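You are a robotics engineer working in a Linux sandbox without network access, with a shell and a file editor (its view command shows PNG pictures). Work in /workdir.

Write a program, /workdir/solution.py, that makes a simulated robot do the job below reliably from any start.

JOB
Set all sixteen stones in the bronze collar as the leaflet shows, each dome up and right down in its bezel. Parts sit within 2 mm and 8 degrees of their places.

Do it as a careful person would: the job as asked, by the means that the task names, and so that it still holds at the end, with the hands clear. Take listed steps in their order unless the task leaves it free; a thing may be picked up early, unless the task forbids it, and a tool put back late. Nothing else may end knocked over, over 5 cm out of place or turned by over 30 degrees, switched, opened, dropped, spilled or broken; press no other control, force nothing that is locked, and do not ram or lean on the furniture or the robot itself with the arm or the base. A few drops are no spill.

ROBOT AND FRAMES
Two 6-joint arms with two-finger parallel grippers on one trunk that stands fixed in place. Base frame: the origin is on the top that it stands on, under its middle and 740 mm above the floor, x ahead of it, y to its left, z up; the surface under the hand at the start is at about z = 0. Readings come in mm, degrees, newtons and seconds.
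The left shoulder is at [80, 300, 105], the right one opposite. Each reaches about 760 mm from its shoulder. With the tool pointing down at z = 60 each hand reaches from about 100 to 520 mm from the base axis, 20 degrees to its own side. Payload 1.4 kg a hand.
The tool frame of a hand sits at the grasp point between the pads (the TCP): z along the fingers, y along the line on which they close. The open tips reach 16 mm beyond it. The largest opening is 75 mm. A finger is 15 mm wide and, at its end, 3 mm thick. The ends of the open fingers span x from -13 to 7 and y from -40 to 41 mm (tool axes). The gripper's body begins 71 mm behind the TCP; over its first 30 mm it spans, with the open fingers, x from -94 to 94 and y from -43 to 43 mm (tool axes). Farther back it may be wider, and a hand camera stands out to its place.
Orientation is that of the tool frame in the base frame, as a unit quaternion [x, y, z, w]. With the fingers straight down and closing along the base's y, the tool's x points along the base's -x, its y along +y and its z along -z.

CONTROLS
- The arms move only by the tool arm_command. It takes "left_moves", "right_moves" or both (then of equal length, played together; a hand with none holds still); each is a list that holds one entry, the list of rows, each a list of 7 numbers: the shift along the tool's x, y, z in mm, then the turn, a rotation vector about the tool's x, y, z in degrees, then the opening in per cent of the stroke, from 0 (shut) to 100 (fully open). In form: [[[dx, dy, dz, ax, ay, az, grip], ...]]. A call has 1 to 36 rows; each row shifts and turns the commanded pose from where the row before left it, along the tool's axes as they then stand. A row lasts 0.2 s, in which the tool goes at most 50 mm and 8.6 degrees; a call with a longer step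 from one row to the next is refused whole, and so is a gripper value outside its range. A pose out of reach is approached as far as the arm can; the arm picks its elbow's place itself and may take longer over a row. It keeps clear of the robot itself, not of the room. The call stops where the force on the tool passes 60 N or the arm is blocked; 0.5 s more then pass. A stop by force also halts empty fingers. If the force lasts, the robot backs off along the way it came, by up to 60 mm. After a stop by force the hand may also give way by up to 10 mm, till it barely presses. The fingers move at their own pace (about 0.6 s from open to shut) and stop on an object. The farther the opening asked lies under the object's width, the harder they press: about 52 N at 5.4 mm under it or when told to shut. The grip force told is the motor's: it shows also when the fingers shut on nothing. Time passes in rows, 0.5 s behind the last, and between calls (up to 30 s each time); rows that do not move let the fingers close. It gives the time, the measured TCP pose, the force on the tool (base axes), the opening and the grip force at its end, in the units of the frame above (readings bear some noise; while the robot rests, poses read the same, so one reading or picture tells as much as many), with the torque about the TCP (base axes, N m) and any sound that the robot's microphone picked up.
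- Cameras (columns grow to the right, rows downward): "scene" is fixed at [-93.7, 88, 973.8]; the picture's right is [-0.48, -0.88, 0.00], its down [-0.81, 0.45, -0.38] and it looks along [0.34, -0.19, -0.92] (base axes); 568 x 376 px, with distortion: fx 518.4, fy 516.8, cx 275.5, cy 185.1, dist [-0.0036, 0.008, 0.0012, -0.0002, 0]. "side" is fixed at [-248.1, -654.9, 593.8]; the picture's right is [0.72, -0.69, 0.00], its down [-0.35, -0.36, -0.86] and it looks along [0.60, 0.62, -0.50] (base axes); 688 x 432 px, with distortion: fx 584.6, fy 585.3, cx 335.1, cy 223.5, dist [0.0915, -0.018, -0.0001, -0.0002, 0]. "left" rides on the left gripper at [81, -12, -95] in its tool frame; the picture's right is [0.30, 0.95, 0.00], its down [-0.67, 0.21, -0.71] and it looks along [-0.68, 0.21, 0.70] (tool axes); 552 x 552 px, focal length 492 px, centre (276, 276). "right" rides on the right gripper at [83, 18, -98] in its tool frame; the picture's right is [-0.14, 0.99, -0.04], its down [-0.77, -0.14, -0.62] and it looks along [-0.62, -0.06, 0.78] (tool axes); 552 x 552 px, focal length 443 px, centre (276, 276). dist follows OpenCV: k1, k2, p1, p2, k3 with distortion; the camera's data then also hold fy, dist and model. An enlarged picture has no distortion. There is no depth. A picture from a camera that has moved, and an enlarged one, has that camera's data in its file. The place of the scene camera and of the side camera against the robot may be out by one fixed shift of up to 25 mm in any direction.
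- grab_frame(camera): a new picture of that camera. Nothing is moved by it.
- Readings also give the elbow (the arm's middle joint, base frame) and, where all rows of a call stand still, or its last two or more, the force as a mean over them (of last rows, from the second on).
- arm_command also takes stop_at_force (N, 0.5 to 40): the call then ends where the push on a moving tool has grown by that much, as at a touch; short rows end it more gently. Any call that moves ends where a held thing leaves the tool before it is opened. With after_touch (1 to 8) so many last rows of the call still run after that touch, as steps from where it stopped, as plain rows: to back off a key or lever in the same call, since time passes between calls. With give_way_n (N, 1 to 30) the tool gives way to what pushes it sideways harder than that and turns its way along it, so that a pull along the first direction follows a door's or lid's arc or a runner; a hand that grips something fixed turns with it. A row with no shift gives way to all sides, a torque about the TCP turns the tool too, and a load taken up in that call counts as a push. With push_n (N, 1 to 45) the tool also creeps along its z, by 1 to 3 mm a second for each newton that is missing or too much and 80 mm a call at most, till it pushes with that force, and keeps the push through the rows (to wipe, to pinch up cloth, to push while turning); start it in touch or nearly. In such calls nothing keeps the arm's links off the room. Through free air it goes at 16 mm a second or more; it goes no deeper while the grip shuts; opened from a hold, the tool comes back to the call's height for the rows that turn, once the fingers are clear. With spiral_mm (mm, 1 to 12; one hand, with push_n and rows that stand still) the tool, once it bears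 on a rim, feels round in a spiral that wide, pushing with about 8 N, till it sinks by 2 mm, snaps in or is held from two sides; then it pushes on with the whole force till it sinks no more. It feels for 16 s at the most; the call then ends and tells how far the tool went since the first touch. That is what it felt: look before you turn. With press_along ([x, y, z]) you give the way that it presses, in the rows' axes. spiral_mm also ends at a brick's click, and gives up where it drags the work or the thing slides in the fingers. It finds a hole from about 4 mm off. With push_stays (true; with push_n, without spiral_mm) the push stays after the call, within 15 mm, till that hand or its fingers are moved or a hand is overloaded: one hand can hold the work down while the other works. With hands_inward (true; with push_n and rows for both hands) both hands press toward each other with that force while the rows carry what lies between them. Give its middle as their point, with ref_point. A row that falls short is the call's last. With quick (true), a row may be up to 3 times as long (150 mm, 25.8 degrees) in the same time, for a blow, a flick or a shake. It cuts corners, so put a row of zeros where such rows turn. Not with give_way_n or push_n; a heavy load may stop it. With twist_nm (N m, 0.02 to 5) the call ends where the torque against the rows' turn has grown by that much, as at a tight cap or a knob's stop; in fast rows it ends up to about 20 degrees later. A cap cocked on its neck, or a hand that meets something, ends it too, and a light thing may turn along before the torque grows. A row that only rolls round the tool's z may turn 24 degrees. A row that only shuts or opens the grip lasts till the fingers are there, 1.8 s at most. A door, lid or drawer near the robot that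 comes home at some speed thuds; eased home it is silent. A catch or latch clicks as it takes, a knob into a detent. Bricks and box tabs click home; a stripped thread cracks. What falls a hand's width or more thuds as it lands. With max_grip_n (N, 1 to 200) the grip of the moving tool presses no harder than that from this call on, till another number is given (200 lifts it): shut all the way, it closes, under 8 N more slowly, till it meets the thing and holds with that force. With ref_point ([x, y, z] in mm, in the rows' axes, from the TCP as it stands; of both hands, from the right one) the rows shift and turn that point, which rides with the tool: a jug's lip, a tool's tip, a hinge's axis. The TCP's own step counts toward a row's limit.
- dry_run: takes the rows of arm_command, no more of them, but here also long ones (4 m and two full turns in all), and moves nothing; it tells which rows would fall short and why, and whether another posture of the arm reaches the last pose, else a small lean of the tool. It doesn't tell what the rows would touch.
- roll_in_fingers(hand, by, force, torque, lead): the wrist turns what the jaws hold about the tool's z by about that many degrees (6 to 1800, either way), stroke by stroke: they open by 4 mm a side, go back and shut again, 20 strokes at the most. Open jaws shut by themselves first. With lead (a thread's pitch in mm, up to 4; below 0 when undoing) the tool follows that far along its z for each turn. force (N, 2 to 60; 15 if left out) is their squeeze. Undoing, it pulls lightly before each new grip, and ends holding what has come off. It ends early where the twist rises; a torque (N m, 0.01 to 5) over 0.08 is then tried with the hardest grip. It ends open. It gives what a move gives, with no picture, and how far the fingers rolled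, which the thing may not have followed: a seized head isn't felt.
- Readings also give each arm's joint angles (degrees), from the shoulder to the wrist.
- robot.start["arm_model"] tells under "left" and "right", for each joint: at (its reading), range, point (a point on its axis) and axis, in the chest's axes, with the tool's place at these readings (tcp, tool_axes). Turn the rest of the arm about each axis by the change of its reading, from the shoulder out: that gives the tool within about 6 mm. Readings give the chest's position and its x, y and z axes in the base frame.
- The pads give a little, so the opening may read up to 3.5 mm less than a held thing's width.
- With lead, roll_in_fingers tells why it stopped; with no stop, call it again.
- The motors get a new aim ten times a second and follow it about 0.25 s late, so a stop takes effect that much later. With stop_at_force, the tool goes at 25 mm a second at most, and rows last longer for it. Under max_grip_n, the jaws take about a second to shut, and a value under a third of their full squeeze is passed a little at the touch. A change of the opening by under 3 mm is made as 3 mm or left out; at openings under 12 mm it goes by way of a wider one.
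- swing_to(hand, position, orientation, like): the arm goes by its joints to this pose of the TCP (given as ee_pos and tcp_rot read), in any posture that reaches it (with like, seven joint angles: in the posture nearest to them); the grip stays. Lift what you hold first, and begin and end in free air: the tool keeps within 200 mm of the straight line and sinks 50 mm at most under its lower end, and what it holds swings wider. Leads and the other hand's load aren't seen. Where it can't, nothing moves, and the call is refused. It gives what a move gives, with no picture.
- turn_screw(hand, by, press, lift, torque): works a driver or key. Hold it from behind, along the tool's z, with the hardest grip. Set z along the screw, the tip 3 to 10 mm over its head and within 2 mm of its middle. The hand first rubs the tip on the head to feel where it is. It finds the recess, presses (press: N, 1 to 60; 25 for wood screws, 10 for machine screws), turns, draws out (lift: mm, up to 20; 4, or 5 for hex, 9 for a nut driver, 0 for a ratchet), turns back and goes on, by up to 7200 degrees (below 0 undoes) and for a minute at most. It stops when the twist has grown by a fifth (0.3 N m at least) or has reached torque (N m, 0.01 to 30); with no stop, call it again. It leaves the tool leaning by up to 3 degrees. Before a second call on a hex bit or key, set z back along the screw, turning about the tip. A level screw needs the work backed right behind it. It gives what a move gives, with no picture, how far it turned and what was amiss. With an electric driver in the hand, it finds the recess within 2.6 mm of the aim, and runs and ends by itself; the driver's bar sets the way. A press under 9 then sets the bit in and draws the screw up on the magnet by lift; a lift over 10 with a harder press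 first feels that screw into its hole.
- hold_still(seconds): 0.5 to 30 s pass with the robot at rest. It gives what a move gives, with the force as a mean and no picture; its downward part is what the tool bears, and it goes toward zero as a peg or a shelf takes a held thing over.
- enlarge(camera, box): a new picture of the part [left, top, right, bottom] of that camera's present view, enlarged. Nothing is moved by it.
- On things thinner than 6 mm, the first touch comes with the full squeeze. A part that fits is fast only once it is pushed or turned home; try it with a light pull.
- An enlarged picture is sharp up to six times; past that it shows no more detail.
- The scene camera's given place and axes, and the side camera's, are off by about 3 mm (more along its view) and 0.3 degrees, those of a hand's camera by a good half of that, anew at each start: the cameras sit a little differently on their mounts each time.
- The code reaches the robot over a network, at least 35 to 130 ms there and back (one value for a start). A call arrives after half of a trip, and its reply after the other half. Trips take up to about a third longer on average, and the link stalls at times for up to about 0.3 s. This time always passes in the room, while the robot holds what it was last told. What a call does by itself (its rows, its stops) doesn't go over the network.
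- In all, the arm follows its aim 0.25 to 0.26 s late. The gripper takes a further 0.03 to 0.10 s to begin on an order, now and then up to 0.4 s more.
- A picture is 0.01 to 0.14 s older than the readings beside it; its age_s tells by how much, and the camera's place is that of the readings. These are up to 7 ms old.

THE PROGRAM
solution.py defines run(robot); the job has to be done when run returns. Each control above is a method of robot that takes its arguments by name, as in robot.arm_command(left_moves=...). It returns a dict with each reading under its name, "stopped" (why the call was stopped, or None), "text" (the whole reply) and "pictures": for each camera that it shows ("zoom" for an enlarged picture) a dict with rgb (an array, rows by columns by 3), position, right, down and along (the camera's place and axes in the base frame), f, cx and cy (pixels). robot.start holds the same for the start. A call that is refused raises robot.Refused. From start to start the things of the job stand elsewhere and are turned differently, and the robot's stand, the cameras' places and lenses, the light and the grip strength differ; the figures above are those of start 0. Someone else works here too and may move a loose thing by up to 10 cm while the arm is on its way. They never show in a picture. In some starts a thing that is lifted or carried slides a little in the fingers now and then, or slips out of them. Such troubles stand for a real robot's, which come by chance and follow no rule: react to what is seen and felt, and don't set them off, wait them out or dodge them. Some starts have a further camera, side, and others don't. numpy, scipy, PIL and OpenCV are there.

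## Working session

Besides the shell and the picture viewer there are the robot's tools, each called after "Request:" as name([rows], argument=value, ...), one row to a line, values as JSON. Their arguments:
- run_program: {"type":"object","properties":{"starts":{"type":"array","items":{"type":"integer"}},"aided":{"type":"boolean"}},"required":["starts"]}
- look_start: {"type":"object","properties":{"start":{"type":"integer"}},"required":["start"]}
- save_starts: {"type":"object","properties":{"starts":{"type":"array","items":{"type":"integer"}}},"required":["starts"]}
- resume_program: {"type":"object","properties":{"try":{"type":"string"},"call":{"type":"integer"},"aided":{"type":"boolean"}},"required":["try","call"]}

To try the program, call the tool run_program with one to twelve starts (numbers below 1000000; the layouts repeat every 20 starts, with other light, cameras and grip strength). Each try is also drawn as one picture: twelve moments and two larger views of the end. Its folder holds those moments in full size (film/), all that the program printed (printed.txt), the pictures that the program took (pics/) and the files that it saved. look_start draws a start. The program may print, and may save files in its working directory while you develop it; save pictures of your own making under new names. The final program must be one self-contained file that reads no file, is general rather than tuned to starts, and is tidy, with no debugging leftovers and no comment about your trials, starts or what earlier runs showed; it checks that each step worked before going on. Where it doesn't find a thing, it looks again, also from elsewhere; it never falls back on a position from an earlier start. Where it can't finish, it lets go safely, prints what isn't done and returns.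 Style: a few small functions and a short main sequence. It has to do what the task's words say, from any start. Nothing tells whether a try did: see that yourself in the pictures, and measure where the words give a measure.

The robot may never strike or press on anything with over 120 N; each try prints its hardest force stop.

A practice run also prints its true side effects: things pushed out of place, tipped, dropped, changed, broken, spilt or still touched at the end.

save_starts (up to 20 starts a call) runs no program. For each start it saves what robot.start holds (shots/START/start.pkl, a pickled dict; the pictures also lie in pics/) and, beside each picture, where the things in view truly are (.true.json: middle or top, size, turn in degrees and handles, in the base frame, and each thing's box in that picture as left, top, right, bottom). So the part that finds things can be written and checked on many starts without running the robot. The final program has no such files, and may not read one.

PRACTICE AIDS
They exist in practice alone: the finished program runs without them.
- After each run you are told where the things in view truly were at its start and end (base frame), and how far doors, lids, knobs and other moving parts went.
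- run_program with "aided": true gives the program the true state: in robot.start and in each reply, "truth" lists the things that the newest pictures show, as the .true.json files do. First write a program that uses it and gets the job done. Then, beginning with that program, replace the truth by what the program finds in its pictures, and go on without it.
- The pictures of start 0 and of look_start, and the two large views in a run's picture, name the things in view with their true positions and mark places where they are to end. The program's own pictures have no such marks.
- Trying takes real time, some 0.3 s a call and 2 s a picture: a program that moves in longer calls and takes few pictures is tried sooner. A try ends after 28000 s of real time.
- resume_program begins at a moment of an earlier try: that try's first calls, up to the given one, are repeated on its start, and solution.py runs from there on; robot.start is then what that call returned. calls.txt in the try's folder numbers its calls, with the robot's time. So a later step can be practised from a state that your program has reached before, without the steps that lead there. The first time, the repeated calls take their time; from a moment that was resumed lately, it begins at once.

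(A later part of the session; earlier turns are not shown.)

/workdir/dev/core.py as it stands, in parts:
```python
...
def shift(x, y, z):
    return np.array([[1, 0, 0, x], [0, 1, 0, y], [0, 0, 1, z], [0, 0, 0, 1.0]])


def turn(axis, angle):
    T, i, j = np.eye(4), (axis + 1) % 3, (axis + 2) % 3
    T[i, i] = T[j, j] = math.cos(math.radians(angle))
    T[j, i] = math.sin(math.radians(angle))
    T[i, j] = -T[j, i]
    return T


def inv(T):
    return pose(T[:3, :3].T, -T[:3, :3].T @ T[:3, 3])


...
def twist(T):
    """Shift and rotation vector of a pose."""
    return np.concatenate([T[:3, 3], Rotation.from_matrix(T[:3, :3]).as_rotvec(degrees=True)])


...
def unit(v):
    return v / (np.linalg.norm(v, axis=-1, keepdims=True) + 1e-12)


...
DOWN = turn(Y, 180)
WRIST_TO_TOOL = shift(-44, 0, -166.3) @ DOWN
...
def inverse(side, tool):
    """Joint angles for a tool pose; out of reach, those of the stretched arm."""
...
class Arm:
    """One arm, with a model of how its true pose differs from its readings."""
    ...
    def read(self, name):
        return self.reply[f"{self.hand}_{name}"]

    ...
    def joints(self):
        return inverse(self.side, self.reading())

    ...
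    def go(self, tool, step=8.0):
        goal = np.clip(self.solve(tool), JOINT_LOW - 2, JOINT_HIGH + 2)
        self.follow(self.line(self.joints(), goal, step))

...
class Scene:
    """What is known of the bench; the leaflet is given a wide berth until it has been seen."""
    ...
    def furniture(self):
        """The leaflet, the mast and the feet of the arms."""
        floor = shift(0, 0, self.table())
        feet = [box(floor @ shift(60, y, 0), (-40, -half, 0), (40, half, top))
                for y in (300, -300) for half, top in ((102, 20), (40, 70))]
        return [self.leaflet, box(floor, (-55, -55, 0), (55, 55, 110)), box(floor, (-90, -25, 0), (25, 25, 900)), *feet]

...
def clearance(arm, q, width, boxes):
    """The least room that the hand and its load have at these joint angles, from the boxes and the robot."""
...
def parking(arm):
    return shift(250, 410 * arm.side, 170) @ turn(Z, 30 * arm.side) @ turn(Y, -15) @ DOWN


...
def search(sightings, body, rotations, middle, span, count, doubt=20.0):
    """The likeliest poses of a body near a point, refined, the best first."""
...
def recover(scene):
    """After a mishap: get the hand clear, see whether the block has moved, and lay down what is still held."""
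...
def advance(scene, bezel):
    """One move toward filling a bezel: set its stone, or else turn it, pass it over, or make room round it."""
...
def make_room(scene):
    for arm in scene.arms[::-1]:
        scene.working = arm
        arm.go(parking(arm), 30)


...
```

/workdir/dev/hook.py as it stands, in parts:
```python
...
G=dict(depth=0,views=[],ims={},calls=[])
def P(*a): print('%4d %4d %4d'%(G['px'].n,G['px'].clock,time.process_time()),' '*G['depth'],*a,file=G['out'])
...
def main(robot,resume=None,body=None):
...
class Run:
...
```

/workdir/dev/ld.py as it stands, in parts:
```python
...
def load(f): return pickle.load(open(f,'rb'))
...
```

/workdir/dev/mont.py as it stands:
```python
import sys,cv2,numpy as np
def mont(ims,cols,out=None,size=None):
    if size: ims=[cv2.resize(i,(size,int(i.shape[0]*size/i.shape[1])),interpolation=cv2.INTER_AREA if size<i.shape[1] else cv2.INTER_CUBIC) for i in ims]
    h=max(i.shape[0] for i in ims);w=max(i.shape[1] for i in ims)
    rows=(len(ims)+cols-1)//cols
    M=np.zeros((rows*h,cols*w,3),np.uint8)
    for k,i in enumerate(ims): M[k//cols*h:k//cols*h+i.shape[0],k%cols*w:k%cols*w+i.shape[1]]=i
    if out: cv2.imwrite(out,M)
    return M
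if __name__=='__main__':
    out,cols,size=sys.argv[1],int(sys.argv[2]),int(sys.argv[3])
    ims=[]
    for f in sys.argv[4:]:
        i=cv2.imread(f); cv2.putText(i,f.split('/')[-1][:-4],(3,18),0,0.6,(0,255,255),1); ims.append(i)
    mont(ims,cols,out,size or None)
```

```bash
cd /workdir; cat > dev/sum.sh <<'E'
# summary of a run's logs
for d in runs/$1*; do echo "#### $d"; grep -E '!!| cal |stock|end mem' $d/log.txt | cut -c1-150 | awk '{k=$0; sub(/^ *[0-9]+ +[0-9]+ +[0-9]+ +/,"",k); c[k]++; if(c[k]<3) print}' | tr -s ' ' | head -${2:-25}; done
E
sh dev/sum.sh 014; grep -n "fell short" runs/014_start11/log.txt | head -2; sed -n 1,75p runs/014_start2/log.txt | tr -s ' '
```

```text
#### runs/014_start11
 99 141 9 cal 1.01 (302.2 -15.6 32.0 t0 h-97) [array([ 0.87, 1.15, -1.98]), array([-2. , 2.46, -1.64])] (26, 0.78)
 442 887 113 stock 16 trays 2 missing []
 480 934 114 !! TROUBLE pick the stone no longer lies as it did
 532 1010 117 !! TROUBLE pick the stone no longer lies as it did
 962 1589 135 !! TROUBLE pick a move fell short
 983 1640 140 !! TROUBLE pick a move fell short
 985 1646 140 !! TROUBLE relocate_collar a move fell short
 986 1649 140 !! TROUBLE inspect a move fell short
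1010 1712 148 !! TROUBLE relocate_collar a move fell short
1011 1716 148 !! TROUBLE inspect a move fell short
1298 2163 174 !! NOT SEATED ameth-oval 0.00 seen 0.00 [0. 0. 0. 0. 0. 0.]
1684 2885 253 !! NOT SEATED ameth-oval 0.00 seen 0.00 [0. 0. 0. 0. 0. 0.]
1717 2926 254 end mem 299
#### runs/014_start2
 97 128 9 cal 0.996 (369.6 -95.6 27.0 t0 h-90) [array([1.08, 0.71, 2.56]), array([ 1.79, -1.94, -2.86])] (26, 1.1)
 481 941 133 stock 15 trays 2 missing ['amber']
 934 1488 144 !! NOT SEATED malac-drop 0.41 seen 0.64 [ 0.1 0.1 0.1 0.2 0.1 -0.6]
1143 1706 149 end mem 320
239: 962 1589  135    !! TROUBLE pick a move fell short
246: 983 1640  140    !! TROUBLE pick a move fell short
 97 128 9 cal 0.996 (369.6 -95.6 27.0 t0 h-90) [array([1.08, 0.71, 2.56]), array([ 1.79, -1.94, -2.86])] (26, 1.1)
 114 154 16 leaflet ['how', 'amb', 'lap', 'mal', 'tur', 'mal', 'ame', 'car'] [array([1. , 1.04, 0.96], dtype=float32), array([1.01, 1.05, 0.94], dtype=float32)]
 226 372 23 inspect carne OK 3 oval (373.5 159.3 13.1 t0 h79) h17.1 d7 [0.63]
 235 390 26 inspect carne OK 3 oval (198.8 99.3 2.8 t1 h-157) h6.9 d12 [0.63]
 239 403 29 inspect amber no 1 squa (258.1 -90.5 31.3 t91 h-169) h35.4 d14 [0.21]
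 255 436 34 inspect amber OK 5 squa (329.6 137.3 12.9 t0 h46) h17.0 d6 [0.62]
 259 447 36 inspect amber no 1 squa (373.6 -214.8 38.2 t102 h-76) h42.3 d8 [0.31]
 268 466 40 inspect amber no 3 squa (289.7 -304.3 10.2 t17 h62) h14.3 d4 [0.24]
 271 472 43 inspect amber no 1 squa (282.2 -311.0 17.9 t0 h-0) h21.9 d7 [0.05]
 274 477 45 inspect amber no 1 squa (263.7 -134.9 25.0 t82 h173) h29.0 d19 [0.23]
 283 493 49 inspect amber no 3 squa (375.4 -212.5 29.8 t31 h90) h33.9 d16 [0.25]
 292 511 52 inspect amber no 3 squa (291.7 -141.2 33.8 t0 h52) h37.9 d19 [0.31]
 301 529 56 inspect amber no 3 squa (373.0 -35.3 28.7 t91 h90) h32.7 d9 [0.23]
 304 535 58 inspect amber no 1 squa (260.1 -45.9 27.9 t100 h-152) h32.0 d13 [0.32]
 320 570 67 inspect malac OK 5 drop (365.4 -382.4 14.2 t0 h157) h18.2 d8 [0.28, 0.62]
 330 593 71 inspect malac OK 3 drop (383.7 105.3 12.5 t0 h42) h16.6 d7 [0.32, 0.64]
 347 635 79 inspect malac OK 5 cabo (460.6 -386.6 5.4 t0 h5) h9.4 d5 [0.74, 0.25]
 358 661 83 inspect malac OK 3 cabo (334.3 181.8 13.1 t0 h5) h17.2 d3 [0.67, 0.23]
 369 688 86 inspect turqu OK 3 drop (239.6 -377.3 14.2 t1 h116) h18.3 d4 [0.67]
 384 720 93 inspect turqu OK 5 drop (349.3 -317.8 13.3 t0 h-73) h17.4 d3 [0.69]
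 394 746 97 inspect lapis OK 3 larg (447.8 238.1 5.1 t1 h133) h9.1 d8 [0.69, 0.21]
 403 767 100 inspect lapis OK 3 squa (200.0 144.3 3.9 t0 h82) h8.0 d3 [0.19, 0.64]
 418 802 109 inspect lapis OK 5 squa (264.6 226.5 13.3 t1 h-125) h17.4 d3 [0.19, 0.71]
 428 827 112 inspect ameth OK 3 oval (301.5 -393.8 13.6 t2 h-91) h17.7 d2 [0.61]
 437 847 115 inspect ameth OK 3 oval (229.2 -312.0 13.3 t1 h98) h17.4 d4 [0.73]
 440 854 118 inspect howli no 1 hexa (310.4 -294.7 17.9 t78 h-35) h22.0 d8 [0.28]
 449 871 121 inspect howli no 3 hexa (424.7 -399.5 3.7 t90 h178) h7.8 d11 [0.23]
 452 877 124 inspect howli no 1 hexa (352.0 -397.4 10.7 t85 h82) h14.8 d8 [0.32]
 462 897 127 inspect howli no 3 hexa (443.6 218.3 15.6 t0 h53) h19.7 d10 [0.19]
 478 935 132 inspect howli OK 5 hexa (307.2 -355.6 13.5 t0 h53) h17.5 d7 [0.76]
 481 941 133 collar stays
 481 941 133 stock 15 trays 2 missing ['amber']
 481 941 133 == advance 0 howli-hexa
 481 941 133 pick right howli-hexa (307.2 -355.6 13.5 t0 h53) slant 0 w 16 cost 11/10
 485 953 133 spot lying 0.94 seen 1.00 [ 1. -0.8 37.3] d [-0.3 0.6 0.1] [ 0. -0. 0.]
 492 960 133 spot held 0.91 seen 0.44 [-0.2 0.1 14. ] d [-0.9 0.1 -0.5] [-0. -0. -0.]
 492 960 133 width 15.5
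 492 960 133 set
 495 967 133 collar 79 0.99 [ 0.37 0.36 -0.12] [-0.01 0.1 0.12]
 496 967 133 spot held 0.93 seen 0.44 [-0.2 0.1 14. ] d [ 0. 0. -0.1] [-0. 0. 0.]
 496 967 133 tool-goal [ 3.22 0.86 25.81] [-0.1 -0.9 0.3]
 500 970 133 collar 67 0.97 [ 0.34 0.1 -0.18] [-0.02 0.15 0.02]
 501 970 133 spot held 0.98 seen 0.44 [-0.1 0.2 13.9] d [ 0. 0. -0.1] [-0. 0. 0.]
 501 970 133 tool-goal [-0.55 -0.72 8.26] [-0.1 0.2 -0. ]
 505 975 133 let_go (303.4 -94.6 34.6 t0 h149) off [0.27 0.27 0.27] [1.2, 1.3, 2.0]
 511 981 133 collar 140 0.96 [0.33 0.05 0.07] [-0.09 0.08 0.07]
 512 981 133 seated howli-hexa 0.88 seen 0.68 [-0.2 0.2 0.2 0.1 -0.1 -0.1]
 512 981 133 == advance 1 amber-squa
 512 981 133 find_again amber [303.22 -94.6 34.36]
 522 998 134 inspect amber no 3 squa (300.5 -97.6 32.5 t90 h-1) h36.6 d4 [0.26]
 534 1021 135 inspect amber OK 3 squa (338.5 -349.4 13.7 t0 h-125) h17.8 d3 [0.62]
 534 1021 136 pick right amber-squa (338.5 -349.4 13.7 t0 h-125) slant 0 w 14 cost 10/8
 537 1028 136 spot lying 0.67 seen 1.00 [-0.1 1.2 36.8] d [-0.6 0.5 0. ] [ 0. -0. 0.]
 544 1036 136 spot held 0.75 seen 0.42 [ 0.4 0. 14.6] d [-0.7 0. -0.5] [-0. -0. -0.]
 544 1036 136 width 13.2
 544 1036 136 set
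 547 1041 136 collar 130 1.12 [ 0.72 -0.02 -0.15] [-0.02 0.11 -0.14]
 548 1041 136 spot held 0.66 seen 0.42 [ 0.4 0. 14.6] d [ 0.1 0. -0. ] [ 0. 0. -0.]
 548 1041 136 tool-goal [ 1.01 0.99 21.48] [ 0.1 0.2 -0. ]
 553 1046 136 collar 110 1.18 [-0.3 1.04 -0.27] [0.01 0.17 0.09]
 554 1046 136 spot held 0.73 seen 0.42 [ 0.5 0. 14.5] d [ 0. 0. -0.1] [-0. 0. 0.]
 554 1046 136 tool-goal [ 1. -0.47 8.56] [ 0.1 -0. -0.3]
 559 1051 136 let_go (310.2 -64.1 34.5 t0 h-28) off [ 0.06 -0.39 0.28] [0.2, -0.1, 1.9]
 565 1057 136 collar 191 1.08 [-0.28 0.66 -0.18] [0.05 0.11 0.05]
 566 1057 136 seated amber-squa 0.85 seen 0.70 [-0. -0.3 0. -0.2 0. 0.2]
 566 1057 136 == advance 2 amber-squa
 566 1057 136 pick left amber-squa (329.6 137.3 12.9 t0 h46) slant 15 w 14 cost 26/24
 570 1066 136 spot lying 0.68 seen 1.00 [ 6. -2.8 36. ] d [ 0.2 -0.7 0.1] [-0. -0. -1.]
 579 1075 136 spot held 0.58 seen 0.47 [ 1.3 -0. 15.3] d [-0.6 -0. -0.3] [-0. -0. 0.]
 579 1075 136 width 13.0
 579 1075 136 set
 582 1081 136 collar 196 1.02 [0.49 0.26 0.08] [-0.12 -0.18 -0.04]
 583 1081 137 spot held 0.59 seen 0.47 [ 1.5 -0. 15.5] d [ 0.2 -0. 0.1] [ 0. -0. -0.]
 583 1081 137 tool-goal [ 1.39 0.57 25.19] [-0.2 -0.3 -0.1]
 589 1086 137 collar 150 1.07 [0.81 0.21 0.36] [-0.11 -0.19 0.03]
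```

```bash
cd /workdir && sed -n 236,262p runs/014_start11/log.txt | tr -s ' '; sed -n '961,966p;983,987p' runs/014_start11/calls.txt | cut -c1-400; grep -n -B4 -A6 "no longer" runs/014_start11/log.txt | tr -s ' '
```

```text
 953 1573 135 == advance 11 malac-drop
 953 1573 135 pick right malac-drop (128.0 -208.0 8.8 t1 h54) slant 0 w 18 cost 17/11
 957 1584 135 spot lying 0.66 seen 0.80 [-0.8 1.4 42.3] d [ 0.7 -0.8 0.1] [-0. -0. 0.]
 962 1589 135 !! TROUBLE pick a move fell short
 962 1589 135 recover
 969 1598 135 collar stays
 969 1598 135 == advance 11 malac-drop
 969 1598 135 find_again malachite [ 127.98 -208.01 8.84]
 982 1632 140 inspect malac OK 4 drop (128.0 -207.9 8.8 t1 h54) h8.2 d1 [0.28, 0.66]
 982 1632 140 pick right malac-drop (128.0 -207.9 8.8 t1 h54) slant 0 w 18 cost 17/11
 983 1640 140 !! TROUBLE pick a move fell short
 983 1640 140 recover
 985 1646 140 !! TROUBLE relocate_collar a move fell short
 985 1646 140 == advance 11 malac-drop
 985 1646 140 find_again malachite [ 127.98 -207.85 8.76]
 986 1649 140 !! TROUBLE inspect a move fell short
 986 1649 140 recover
 991 1657 141 collar stays
 991 1657 141 == advance 11 malac-drop
 991 1657 141 find_again malachite [ 127.98 -207.85 8.76]
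1007 1699 148 inspect malac OK 5 drop (128.2 -208.0 8.6 t0 h55) h8.1 d1 [0.27, 0.64]
1007 1699 148 pick right malac-drop (128.2 -208.0 8.6 t0 h55) slant 0 w 18 cost 17/11
1008 1704 148 !! TROUBLE pick a move fell short
1008 1704 148 recover
1010 1712 148 !! TROUBLE relocate_collar a move fell short
1010 1712 148 == advance 11 malac-drop
1010 1712 148 find_again malachite [ 128.19 -207.99 8.59]
961 1588.4 s arm_command
962 1589.5 s arm_command
963 1591.5 s arm_command
964 1592.6 s arm_command
965 1593.6 s arm_command
966 1596.2 s arm_command
983 1640.6 s arm_command
984 1643.0 s arm_command
985 1646.4 s arm_command
986 1649.0 s arm_command
987 1649.8 s arm_command
38- 476 926 114 seated howli-hexa 0.95 seen 0.66 [-0.3 0.3 0.3 -0.2 0. 0. ]
39- 476 926 114 == advance 1 amber-squa
40- 476 926 114 pick left amber-squa (206.2 242.3 18.2 t0 h15) slant 0 w 14 cost 10/8
41- 480 934 114 spot lying 0.22 seen 1.00 [-0.7 -0.1 35.5] d [-0.1 0.1 -0. ] [ 0. 0. -0.]
42: 480 934 114 !! TROUBLE pick the stone no longer lies as it did
43- 480 934 114 recover
44- 485 942 115 collar stays
45- 485 942 115 == advance 1 amber-squa
46- 485 942 115 find_again amber [206.16 242.26 18.22]
47- 497 970 116 inspect amber OK 4 squa (206.2 242.3 18.1 t1 h16) h17.5 d1 [0.63]
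48- 497 970 116 pick left amber-squa (206.2 242.3 18.1 t1 h16) slant 0 w 14 cost 10/8
--
61- 529 1005 117 seated amber-squa 0.82 seen 0.71 [-0.3 -0. 0.1 0.1 -0.8 -0.2]
62- 529 1005 117 == advance 2 amber-squa
63- 529 1005 117 pick left amber-squa (386.5 266.7 18.4 t0 h52) slant 0 w 14 cost 16/8
64- 532 1010 117 spot lying 0.01 seen 1.00 [ 4.9 1.3 36.1] d [-0. -0.1 0. ] [ 0. -0. 0.]
65: 532 1010 117 !! TROUBLE pick the stone no longer lies as it did
66- 532 1010 117 recover
67- 537 1018 117 collar stays
68- 537 1018 117 == advance 2 amber-squa
69- 537 1018 117 find_again amber [386.47 266.68 18.4 ]
70- 540 1022 118 inspect amber no 1 squa (388.1 275.2 25.2 t0 h60) h24.7 d12 [0.05]
71- 552 1040 119 inspect amber OK 3 squa (293.9 288.0 18.3 t0 h52) h17.7 d4 [0.67]
```

View /workdir/runs/014_start11/film.png

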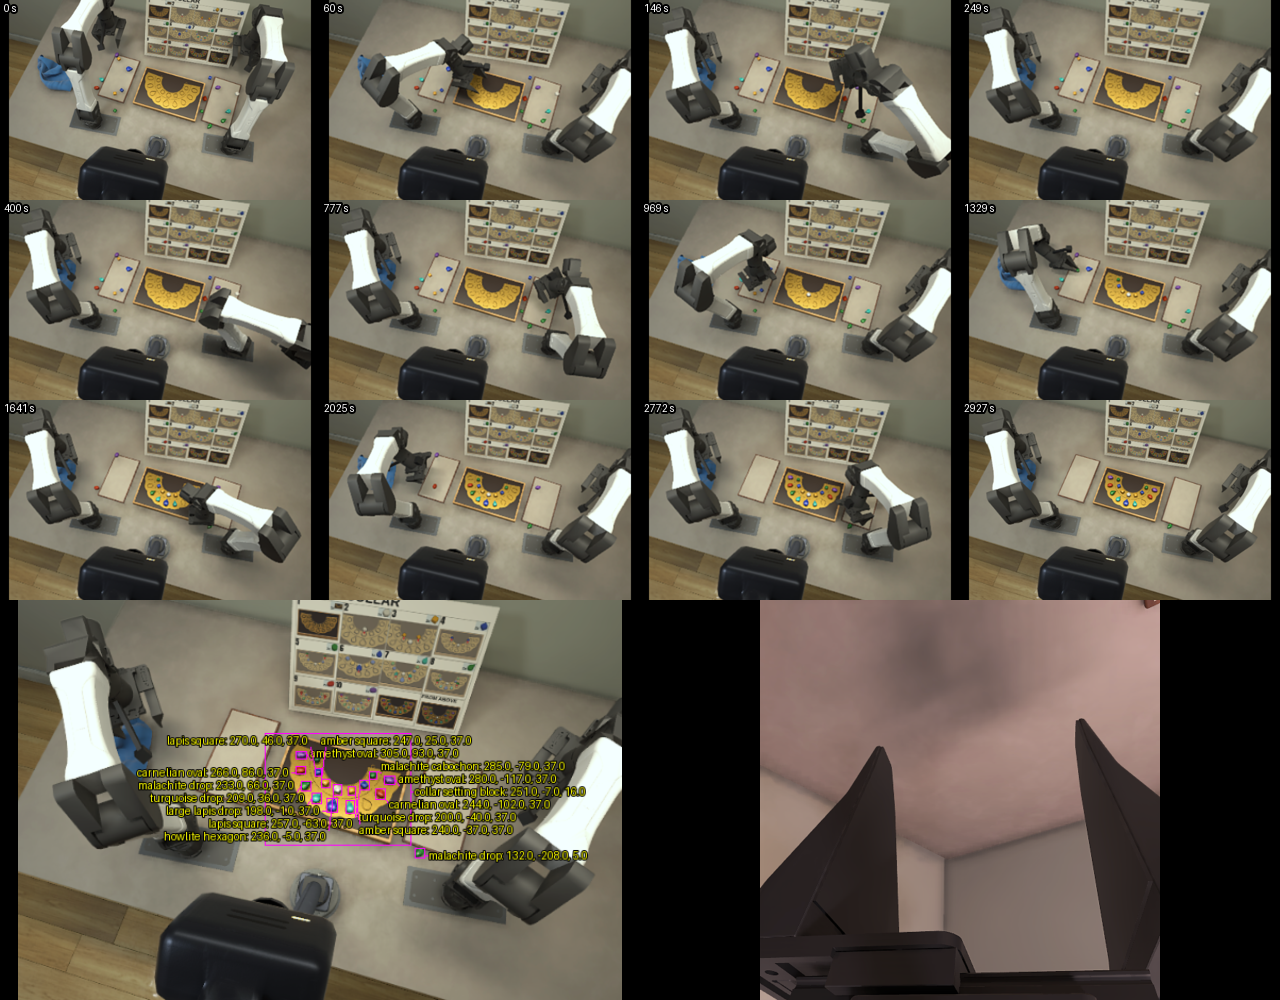

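```bash
cd /workdir && cat > solution.py <<'E'
import sys
sys.path.insert(0,'/workdir/dev')
from hook import *
import hook
def body(px):
    sc=G['sc'];f=Arm.follow
    def fo(a,way):
        try: f(a,way)
        finally:
            P('way',len(way),way[-1].round(1),'got',a.joints().round(1),a.read('joint angles'),a.read('contact_force'),round(clearance(a,way[-1],30,[sc.leaflet]),1));P([l for l in a.reply['text'].split('\n') if not l.startswith(('left_','right_','chest','clock'))])
    Arm.follow=fo
    for i in range(2):
        try: core.advance(sc,sc.bezels[11])
        except Trouble: core.recover(sc)
def run(robot): hook.main(robot,('014_start11',953),body)
E
```

```text
(no output)
```

Request:
resume_program(try="014_start11", call=953)

```text
start 11: the program ran to its end; ended at 1647 s after 32 calls; force stops 0; side effects: none; picture: runs/015_start11/film.png
truly, at the start (base frame, mm): collar setting block middle [251.0, -7.0, 16.0], turned -97.0 degrees; amethyst oval middle [322.0, -224.0, 15.0], turned -165.0 degrees; carnelian oval middle [259.0, -171.0, 6.0], turned 99.0 degrees; malachite drop middle [169.0, -266.0, 15.0], turned -143.0 degrees; turquoise drop middle [214.0, -280.0, 15.0], turned 23.0 degrees; large lapis drop middle [340.0, 205.0, 15.0], turned -167.0 degrees; turquoise drop middle [265.0, 327.0, 5.0], turned -18.0 degrees; malachite drop middle [132.0, -208.0, 5.0], turned 55.0 degrees; carnelian oval middle [219.0, 337.0, 5.0], turned 14.0 degrees; amethyst oval middle [403.0, 285.0, 15.0], turned 71.0 degrees; malachite cabochon middle [197.0, -165.0, 5.0], turned 170.0 degrees; lapis square middle [370.0, -183.0, 5.0], turned -12.0 degrees; amber square middle [384.0, 270.0, 15.0], turned 142.0 degrees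; howlite hexagon middle [307.0, -314.0, 15.0], turned 142.0 degrees; amber square middle [204.0, 242.0, 15.0], turned 106.0 degrees; lapis square middle [226.0, 215.0, 15.0], turned -28.0 degrees
truly, at the end (base frame, mm): collar setting block middle [251.0, -7.0, 16.0], turned -97.0 degrees; amethyst oval middle [322.0, -224.0, 15.0], turned -165.0 degrees; carnelian oval middle [259.0, -171.0, 6.0], turned 99.0 degrees; malachite drop middle [233.0, 66.0, 37.0], turned -139.0 degrees; turquoise drop middle [209.0, 36.0, 37.0], turned -118.0 degrees; large lapis drop middle [198.0, -1.0, 37.0], turned -97.0 degrees; turquoise drop middle [200.0, -40.0, 37.0], turned -75.0 degrees; malachite drop middle [132.0, -208.0, 5.0], turned 55.0 degrees; carnelian oval middle [219.0, 337.0, 5.0], turned 14.0 degrees; amethyst oval middle [403.0, 285.0, 15.0], turned 71.0 degrees; malachite cabochon middle [285.0, -79.0, 37.0], turned 103.0 degrees; lapis square middle [257.0, -63.0, 37.0], turned -43.0 degrees; amber square middle [240.0, -37.0, 37.0], turned 20.0 degrees; howlite hexagon middle [236.0, -5.0, 37.0], turned 143.0 degrees; amber square middle [247.0, 25.0, 37.0], turned 56.0 degrees; lapis square middle [270.0, 46.0, 37.0], turned -151.0 degrees
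```

```bash
cd /workdir && tr -s ' ' < runs/015_start11/log.txt | grep -v "\[.*'" | cut -c1-260; grep -E "^ 96[012] .*'" runs/015_start11/log.txt | cut -c1-700
```

```text
 953 1573 1 == advance 11 malac-drop
 953 1573 1 pick right malac-drop (128.0 -208.0 8.8 t1 h54) slant 0 w 18 cost 17/11
 955 1583 1 way 40 [ 73.9 -36.7 147.4 68.7 90.4 -84.7] got [ 74.7 -37. 146.3 69.3 90.5 -83.6] [74.7, -37.1, 0.0, 146.3, 69.3, 90.5, -83.6] [2.5, -1.0, 2.9] 3.9
 957 1584 1 spot lying 0.67 seen 0.81 [-0.9 1.6 42.2] d [ 0.6 -0.8 0.1] [-0. -0. 0.]
 958 1585 1 way 3 [ 73.6 -35.8 149.5 66.1 90.3 -84.9] got [ 74.7 -37.2 146.7 69.2 90.5 -83.7] [74.6, -37.1, 0.0, 146.6, 69.2, 90.5, -83.6] [1.1, 0.6, 1.4] 4.6
 959 1586 1 way 2 [ 73.6 -35.8 149.5 66.1 90.3 -84.9] got [ 74.7 -37.2 146.7 69.2 90.5 -83.7] [74.6, -37.1, 0.0, 146.6, 69.2, 90.5, -83.6] [0.4, 0.6, 0.4] 4.6
 960 1587 1 way 2 [ 73.6 -35.8 149.5 66.1 90.3 -84.9] got [ 74.7 -37.2 146.7 69.2 90.5 -83.7] [74.6, -37.1, 0.0, 146.6, 69.2, 90.5, -83.6] [0.3, 0.0, 1.1] 4.6
 961 1588 1 way 5 [ 73.6 -35.4 151.4 63.7 90.3 -84.8] got [ 74.5 -36.7 146.6 69. 90.4 -83.8] [74.5, -36.7, 0.0, 146.6, 69.0, 90.4, -83.8] [-1.1, -0.5, 0.9] 4.4
 962 1589 1 way 4 [ 73.6 -35.2 151.9 63. 90.3 -84.8] got [ 74.6 -36.4 146.4 68.6 90.5 -83.9] [74.4, -36.3, 0.0, 146.3, 68.6, 90.4, -84.0] [-0.1, 0.7, 0.4] 4.4
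 962 1589 1 !! TROUBLE pick a move fell short
 962 1589 1 recover
 963 1591 1 way 5 [ 74.4 -36.7 137.6 77.7 90.5 -84.1] got [ 74.8 -37. 134.8 80.3 90.5 -83.5] [74.7, -37.1, 0.0, 134.8, 80.3, 90.5, -83.6] [-1.2, -1.2, -0.9] 8.1
 964 1592 1 way 2 [ 74.4 -36.7 137.6 77.7 90.5 -84.1] got [ 74.8 -36.9 136.1 79. 90.6 -83.6] [74.8, -36.9, 0.0, 136.1, 79.0, 90.5, -83.6] [0.1, -0.2, 0.8] 8.1
 965 1593 1 way 1 [ 74.4 -36.7 137.6 77.7 90.5 -84.1] got [ 74.5 -36.7 136.9 78.4 90.5 -83.9] [74.5, -36.7, 0.0, 136.9, 78.3, 90.5, -83.9] [-0.7, 0.1, 1.3] 8.1
 966 1596 1 way 9 [ 82.9 -35.5 105.6 83.1 121. -94.7] got [ 83.4 -35.3 104.7 84.4 121. -94.6] [83.4, -35.3, 0.0, 104.7, 84.4, 121.0, -94.5] [-1.1, -0.3, -2.5] 131.0
 969 1598 1 collar stays
 969 1598 1 == advance 11 malac-drop
 969 1598 1 find_again malachite [ 127.98 -208.01 8.84]
 970 1602 1 way 9 [ 76.9 4.2 122. 83.9 93.9 -52.3] got [ 76.9 4.2 121.6 84. 93.9 -52.4] [76.8, 4.2, 0.0, 121.6, 84.0, 94.0, -52.4] [-0.1, -0.5, 1.5] 48.0
 973 1611 2 way 33 [ 80.4 -17.8 132.5 77.9 109.3 100.5] got [ 80.6 -17.9 131.1 78.5 109. 101. ] [80.6, -17.8, 0.0, 131.1, 78.5, 109.0, 100.9] [-2.1, -2.8, -0.7] 39.7
 977 1621 2 way 38 [ 30.8 -8. 128.7 84.8 72.8 -97.4] got [ 30.6 -7.7 128.1 85. 72.7 -97.5] [30.6, -7.7, 0.0, 128.1, 85.1, 72.6, -97.5] [-3.0, -0.5, -0.4] 43.4
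 980 1632 4 way 34 [ 28.2 -5. 127.8 80.9 85.5 102.6] got [ 28.5 -5. 127.8 80.9 85.3 102.7] [28.4, -5.1, 0.0, 127.8, 80.9, 85.3, 102.7] [2.0, 0.7, 1.5] 48.0
 982 1633 6 inspect malac OK 4 drop (128.0 -207.8 8.6 t1 h54) h8.0 d1 [0.7, 0.27]
 982 1633 6 pick right malac-drop (128.0 -207.8 8.6 t1 h54) slant 0 w 18 cost 17/11
 983 1641 6 way 32 [ 72.8 -37.2 147.6 68.6 89.7 -85.5] got [ 60.2 -15.9 136.2 65.6 88.7 -34.6] [60.2, -15.9, 0.0, 136.2, 65.6, 88.7, -34.7] [0.2, 0.0, 1.3] 4.0
 983 1641 6 !! TROUBLE pick a move fell short
 983 1641 6 recover
 984 1643 6 way 5 [ 59. -17.2 128.7 74.4 88.8 -35.7] got [ 48.8 -11.8 124.9 75.1 87.8 -14.2] [48.9, -11.9, 0.0, 125.0, 75.1, 87.9, -14.1] [0.1, -0.7, -1.7] 19.6
 985 1646 6 way 14 [ 82.9 -35.5 105.6 83.1 121. -94.7] got [ 70.5 -19.1 106.1 87.4 110.4 -43.7] [70.5, -19.2, 0.0, 106.2, 87.3, 110.4, -43.7] [0.7, 0.1, -1.4] 131.0
 985 1646 6 !! TROUBLE relocate_collar a move fell short
 985 1646 6 end mem 176
 960 1587    1    ["right hand out of reach, approached as far as the arm can: row 2 (row 2: the arm would meet the robot's body; short by 8.0 mm and 1.0 degrees)", "right joints allow a turn about the tool's z of: [60.0, 0.0]"]
 961 1588    1    ["right hand out of reach, approached as far as the arm can: row 3 (row 3: the arm would meet the robot's body; short by 5.0 mm and 0.0 degrees)", "right joints allow a turn about the tool's z of: [60.0, 0.0]"]
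 962 1589    1    ["right hand out of reach, approached as far as the arm can: row 3 (row 3: the arm would meet the robot's body; short by 7.0 mm and 0.0 degrees)", "right joints allow a turn about the tool's z of: [60.0, -10.0]"]
```

```bash
cd /workdir && grep -E "^ 98[345] .*\[[\"']" runs/015_start11/log.txt | cut -c1-900; cat > solution.py <<'E'
import sys
sys.path.insert(0,'/workdir/dev')
from ld import *
def run(robot):
    sc=Scene(robot);make_room(sc);rng=np.random.default_rng(0);out=[]
    for arm in sc.arms[::-1]:
        arm.go(shift(330,230*arm.side,130)@DOWN,30)
        for i in range(500 if arm.side<0 else 200):
            sw=rng.uniform(-40,85);roll=rng.uniform(-114,114);pitch=rng.uniform(-25,40);lean=rng.choice([0,0,rng.uniform(-28,28)]);z=rng.choice([rng.uniform(12,50),rng.uniform(12,50),rng.uniform(50,200)]);w=rng.choice([27,75])
            R=turn(Y,pitch)@turn(X,lean)@turn(Z,arm.side*roll)@WRIST_TO_TOOL
            T=lambda r:shift(60,300*arm.side,z-R[2,3])@turn(Z,-arm.side*sw)@shift(r,0,0)@R
            a,b=T(250),T(50)
            rows=[[*map(float,twist(x)),100*w/75] for x in(inv(arm.aim)@a,inv(a)@b)]
            try: t=robot.dry_run(**{arm.hand+'_moves':[rows]})
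            except robot.Refused as e: t=dict(text=str(e))
            out.append((arm.side,a,b,w,t['text'],arm.bracket))
            if i<2: print({k:v for k,v in t.items() if k!='pictures'})
        arm.go(parking(arm),30)
    pickle.dump(out,open('dry.pkl','wb'))
E
```

```text
 983 1641    6    ["right hand out of reach, approached as far as the arm can: row 24 (row 24: the arm would meet the robot's body; short by 1.0 mm and 5.0 degrees)", "right joints allow a turn about the tool's z of: [10.0, -80.0]"]
 984 1643    6   ["right joints allow a turn about the tool's z of: [150.0, -110.0]"]
 985 1646    6    ['right hand out of reach, approached as far as the arm can: row 14 (row 14: joint 4 at its end (1 is at the shoulder); short by 12.0 mm and 5.0 degrees)', "right joints allow a turn about the tool's z of: [180.0, -10.0]"]
```

Request:
run_program(starts=[11], aided=true)

```text
start 11: the program ran to its end; ended at 53 s after 706 calls; force stops 0; side effects: none; picture: runs/016_start11/film.png
truly, at the start (base frame, mm): collar setting block middle [251.0, -7.0, 16.0], turned -97.0 degrees; amethyst oval middle [322.0, -224.0, 15.0], turned -165.0 degrees; carnelian oval middle [259.0, -171.0, 6.0], turned 99.0 degrees; malachite drop middle [169.0, -266.0, 15.0], turned -143.0 degrees; turquoise drop middle [214.0, -280.0, 15.0], turned 23.0 degrees; large lapis drop middle [340.0, 205.0, 15.0], turned -167.0 degrees; turquoise drop middle [265.0, 327.0, 5.0], turned -18.0 degrees; malachite drop middle [132.0, -208.0, 5.0], turned 55.0 degrees; carnelian oval middle [219.0, 337.0, 5.0], turned 14.0 degrees; amethyst oval middle [403.0, 285.0, 15.0], turned 71.0 degrees; malachite cabochon middle [197.0, -165.0, 5.0], turned 170.0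 degrees; lapis square middle [370.0, -183.0, 5.0], turned -12.0 degrees; amber square middle [384.0, 270.0, 15.0], turned 142.0 degrees; howlite hexagon middle [307.0, -314.0, 15.0], turned 142.0 degrees; amber square middle [204.0, 242.0, 15.0], turned 106.0 degrees; lapis square middle [226.0, 215.0, 15.0], turned -28.0 degrees
truly, at the end (base frame, mm): collar setting block middle [251.0, -7.0, 16.0], turned -97.0 degrees; amethyst oval middle [322.0, -224.0, 15.0], turned -165.0 degrees; carnelian oval middle [259.0, -171.0, 6.0], turned 99.0 degrees; malachite drop middle [169.0, -266.0, 15.0], turned -143.0 degrees; turquoise drop middle [214.0, -280.0, 15.0], turned 23.0 degrees; large lapis drop middle [340.0, 205.0, 15.0], turned -167.0 degrees; turquoise drop middle [265.0, 327.0, 5.0], turned -18.0 degrees; malachite drop middle [132.0, -208.0, 5.0], turned 55.0 degrees; carnelian oval middle [219.0, 337.0, 5.0], turned 14.0 degrees; amethyst oval middle [403.0, 285.0, 15.0], turned 71.0 degrees; malachite cabochon middle [197.0, -165.0, 5.0], turned 170.0 degrees; lapis square middle [370.0, -183.0, 5.0], turned -12.0 degrees; amber square middle [384.0, 270.0, 15.0], turned 142.0 degrees; howlite hexagon middle [307.0, -314.0, 15.0], turned 142.0 degrees; amber square middle [204.0, 242.0, 15.0], turned 106.0 degrees; lapis square middle [226.0, 215.0, 15.0], turned -28.0 degrees
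d 0.0 degrees; no clear posture reaches the last pose from here)", 'left hand would fall short': "row 2 (row 2: the arm would meet the robot's body; short by 56.0 mm and 0.0 degrees; no clear posture reaches the last pose from here)", 'truth': [{'name': 'collar setting block', 'centre': [251.0, -7.0, 16.0], 'size': [294.0, 192.0, 36.0], 'yaw': -97.0, 'tilt': 0, 'foot_top_z': [-2.0, 34.0]}, {'name': 'amethyst oval', 'centre': [322.0, -224.0, 15.0], 'size': [16.0, 24.0, 15.0], 'yaw': -165.0, 'tilt': 0, 'foot_top_z': [7.0, 22.0]}, {'name': 'carnelian oval', 'centre': [259.0, -171.0, 6.0], 'size': [16.0, 24.0, 15.0], 'yaw': 99.0, 'tilt': 140, 'foot_top_z': [-6.0, 18.0]}, {'name': 'malachite drop', 'centre': [169.0, -266.0, 15.0], 'size': [18.0, 26.0, 15.0], 'yaw': -143.0, 'tilt': 0, 'foot_top_z': [7.0, 22.0]}, {'name': 'turquoise drop', 'centre': [214.0, -280.0, 15.0], 'size': [18.0, 26.0, 15.0], 'yaw': 23.0, 'tilt': 0, 'foot_top_z': [7.0, 22.0]}, {'name': 'large lapis drop', 'centre': [340.0, 205.0, 15.0], 'size': [23.0, 32.0, 15.0], 'yaw': -167.0, 'tilt': 0, 'foot_top_z': [7.0, 22.0]}, {'name': 'turquoise drop', 'centre': [265.0, 327.0, 5.0], 'size': [18.0, 26.0, 15.0], 'yaw': -18.0, 'tilt': 0, 'foot_top_z': [-2.0, 13.0]}, {'name': 'malachite drop', 'centre': [132.0, -208.0, 5.0], 'size': [18.0, 26.0, 15.0], 'yaw': 55.0, 'tilt': 0, 'foot_top_z': [-2.0, 13.0]}, {'name': 'carnelian oval', 'centre': [219.0, 337.0, 5.0], 'size': [16.0, 24.0, 15.0], 'yaw': 14.0, 'tilt': 0, 'foot_top_z': [-2.0, 13.0]}, {'name': 'amethyst oval', 'centre': [403.0, 285.0, 15.0], 'size': [16.0, 24.0, 15.0], 'yaw': 71.0, 'tilt': 0, 'foot_top_z': [7.0, 22.0]}, {'name': 'malachite cabochon', 'centre': [197.0, -165.0, 5.0], 'size': [15.0, 15.0, 15.0], 'yaw': 170.0, 'tilt': 90, 'foot_top_z': [-4.0, 14.0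]}, {'name': 'lapis square', 'centre': [370.0, -183.0, 5.0], 'size': [14.0, 14.0, 15.0], 'yaw': -12.0, 'tilt': 0, 'foot_top_z': [-2.0, 13.0]}, {'name': 'amber square', 'centre': [384.0, 270.0, 15.0], 'size': [14.0, 14.0, 15.0], 'yaw': 142.0, 'tilt': 0, 'foot_top_z': [7.0, 22.0]}, {'name': 'howlite hexagon', 'centre': [307.0, -314.0, 15.0], 'size': [19.0, 17.0, 15.0], 'yaw': 142.0, 'tilt': 0, 'foot_top_z': [7.0, 22.0]}, {'name': 'amber square', 'centre': [204.0, 242.0, 15.0], 'size': [14.0, 14.0, 15.0], 'yaw': 106.0, 'tilt': 0, 'foot_top_z': [7.0, 22.0]}, {'name': 'lapis square', 'centre': [226.0, 215.0, 15.0], 'size': [14.0, 14.0, 15.0], 'yaw': -28.0, 'tilt': 0, 'foot_top_z': [7.0, 22.0]}]}
```

```bash
cd /workdir && cat > dev/t26.py <<'E'
from hook import *
import re,collections
D=load('runs/016_start11/dry.pkl');sc=Run('014_start11').sc
for a in sc.arms: a.errors*=0;a.eye=a.bracket
sc.collar=None
B=[];cnt=collections.Counter()
for side,a,b,w,t,br in D:
    m=re.search(r'\(row (\d): ([^;]*); short by ([\d.]+) mm and ([\d.]+)',t)
    cnt[(m[1],m[2][:40]) if m else t[:60]]+=1
    if m and m[1]=='2' and 'meet' in m[2]:
        T=b.copy();T[:3,3]+=unit((a-b)[:3,3])*float(m[3]);q=inverse(side,T);arm=sc.arms[side<0]
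        B.append((side,*q,w,np.hypot(T[0,3]-60,T[1,3]-300*side),T[2,3],clearance(arm,q,w,sc.furniture()[1:]),clearance(arm,q,w,sc.furniture()[:1])))
B=np.array(B)
if __name__=='__main__':
    for k in cnt.most_common(): print(k)
    print(np.percentile(B[:,-2],[0,5,25,50,75,95,100]))
    o=np.argsort(-B[:,-2]);print(B[o[:25]].round(0));print(B[o[-12:]].round(0))
E
python dev/t26.py
```

```text
(('2', "the arm would meet the robot's body"), 550)
(('1', 'joint 4 at its end (1 is at the shoulder'), 72)
(('2', 'joint 4 at its end (1 is at the shoulder'), 44)
(('1', "the arm would meet the robot's body"), 18)
('every row is in reach', 9)
(('1', 'joint 6 at its end (1 is at the shoulder'), 6)
(('1', 'joint 4, 6 at its end (1 is at the shoul'), 1)
[-33.09 -17.89  -6.16   0.87  12.    23.94  39.42]
[[  -1.   56.  -37.  155.   44.   90.  -93.   27.  189.   26.   39.   40.]
 [  -1.   76.  -37.  153.   45.   90.  -61.   27.  173.   31.   36.   37.]
 [  -1.   83.  -36.  146.   60.   90.  -80.   27.  155.   53.   34.   34.]
 [  -1.   70.  -41.  155.   44.   90.   90.   27.  188.   35.   33.   36.]
 [  -1.   72.  -33.  156.   41.  111.  -75.   27.  188.   32.   32.   37.]
 [  -1.   50.  -32.  148.   57.   77.  -80.   27.  147.   29.   32.   35.]
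 [  -1.   68.  -33.  150.   47.   90.   49.   27.  161.   28.   30.   41.]
 [  -1.   67.  -20.  145.   56.   90.  -86.   27.  163.   22.   30.   56.]
 [  -1.   56.  -41.  153.   50.  100.   88.   27.  172.   35.   29.   33.]
 [  -1.  -30.  -15.  142.   68.   90.   93.   27.  127.   26.   28.   28.]
 [   1.   14.  -11.  136.   80.   79. -101.   27.  112.   47.   27.   27.]
 [   1.  -34.  -26.  144.   64.   71.  -77.   27.  128.   33.   27.   27.]
 [  -1.   66.  -21.  140.   60.   86.   41.   27.  144.   48.   26.   38.]
 [  -1.   19.  -30.  150.   59.   90.  -84.   27.  138.   23.   26.   26.]
 [  -1.   71.  -13.  126.   86.   90.   42.   27.  107.  106.   26.   26.]
 [   1.   56.  -41.  158.   42.   90.  -72.   27.  170.   16.   26.   26.]
 [  -1.   84.  -31.  151.   45.   90.  -93.   27.  193.   26.   26.   55.]
 [  -1.   75.    1.  127.   71.   90.   43.   27.  151.   49.   25.   71.]
 [  -1.  -24.   -4.  136.   78.   90. -102.   27.  121.   37.   25.   26.]
 [   1.   55.  -18.  142.   72.   90.  -90.   27.  120.   38.   25.   25.]
 [   1.    2.  -25.  149.   60.   90.  -97.   27.  140.   17.   25.   25.]
 [  -1.   16.  -25.  141.   68.   90. -112.   27.  158.   48.   25.   25.]
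 [  -1.   63.  -20.  144.   65.   90. -104.   27.  144.   26.   25.   25.]
 [  -1.   52.   12.  124.   80.   90.   48.   27.  129.   52.   25.   45.]
 [  -1.   55.   12.  126.   76.   90.   44.   75.  127.   40.   24.   31.]]
[[  -1.   29.   -3.  144.   66.   90.   27.   75.   64.   20.  -23.  -23.]
 [  -1.   31.  -13.  142.   62.   90.   14.   27.  104.   28.  -23.  -23.]
 [  -1.   62.  -19.  143.   62.   90.   14.   75.  103.   33.  -23.  -23.]
 [  -1.   32.    9.  140.   68.   90.   23.   75.   62.   19.  -24.  -24.]
 [   1.   37.   -1.  141.   66.   90.   12.   75.   79.   22.  -24.  -24.]
 [  -1.   44.  -20.  142.   58.   90.   13.   75.  127.   34.  -25.  -25.]
 [  -1.  -29.  -29.  144.   53.   90.   13.   27.  144.   41.  -25.  -25.]
 [  -1.   62.  -32.  144.   53.   90.   13.   27.  149.   49.  -25.  -25.]
 [   1.   21.  -47.  141.   62.  109.   24.   27.  142.   96.  -26.  -26.]
 [  -1.   30.  -35.  160.   53.  118. -108.   75.  170.   30.  -27.  -27.]
 [  -1.   77.  -15.  139.   32.   99.  103.   27.  298.   54.  -28.  117.]
 [   1.   78.  -10.  123.   48.   90.   95.   75.  307.  100.  -33.  149.]]
```

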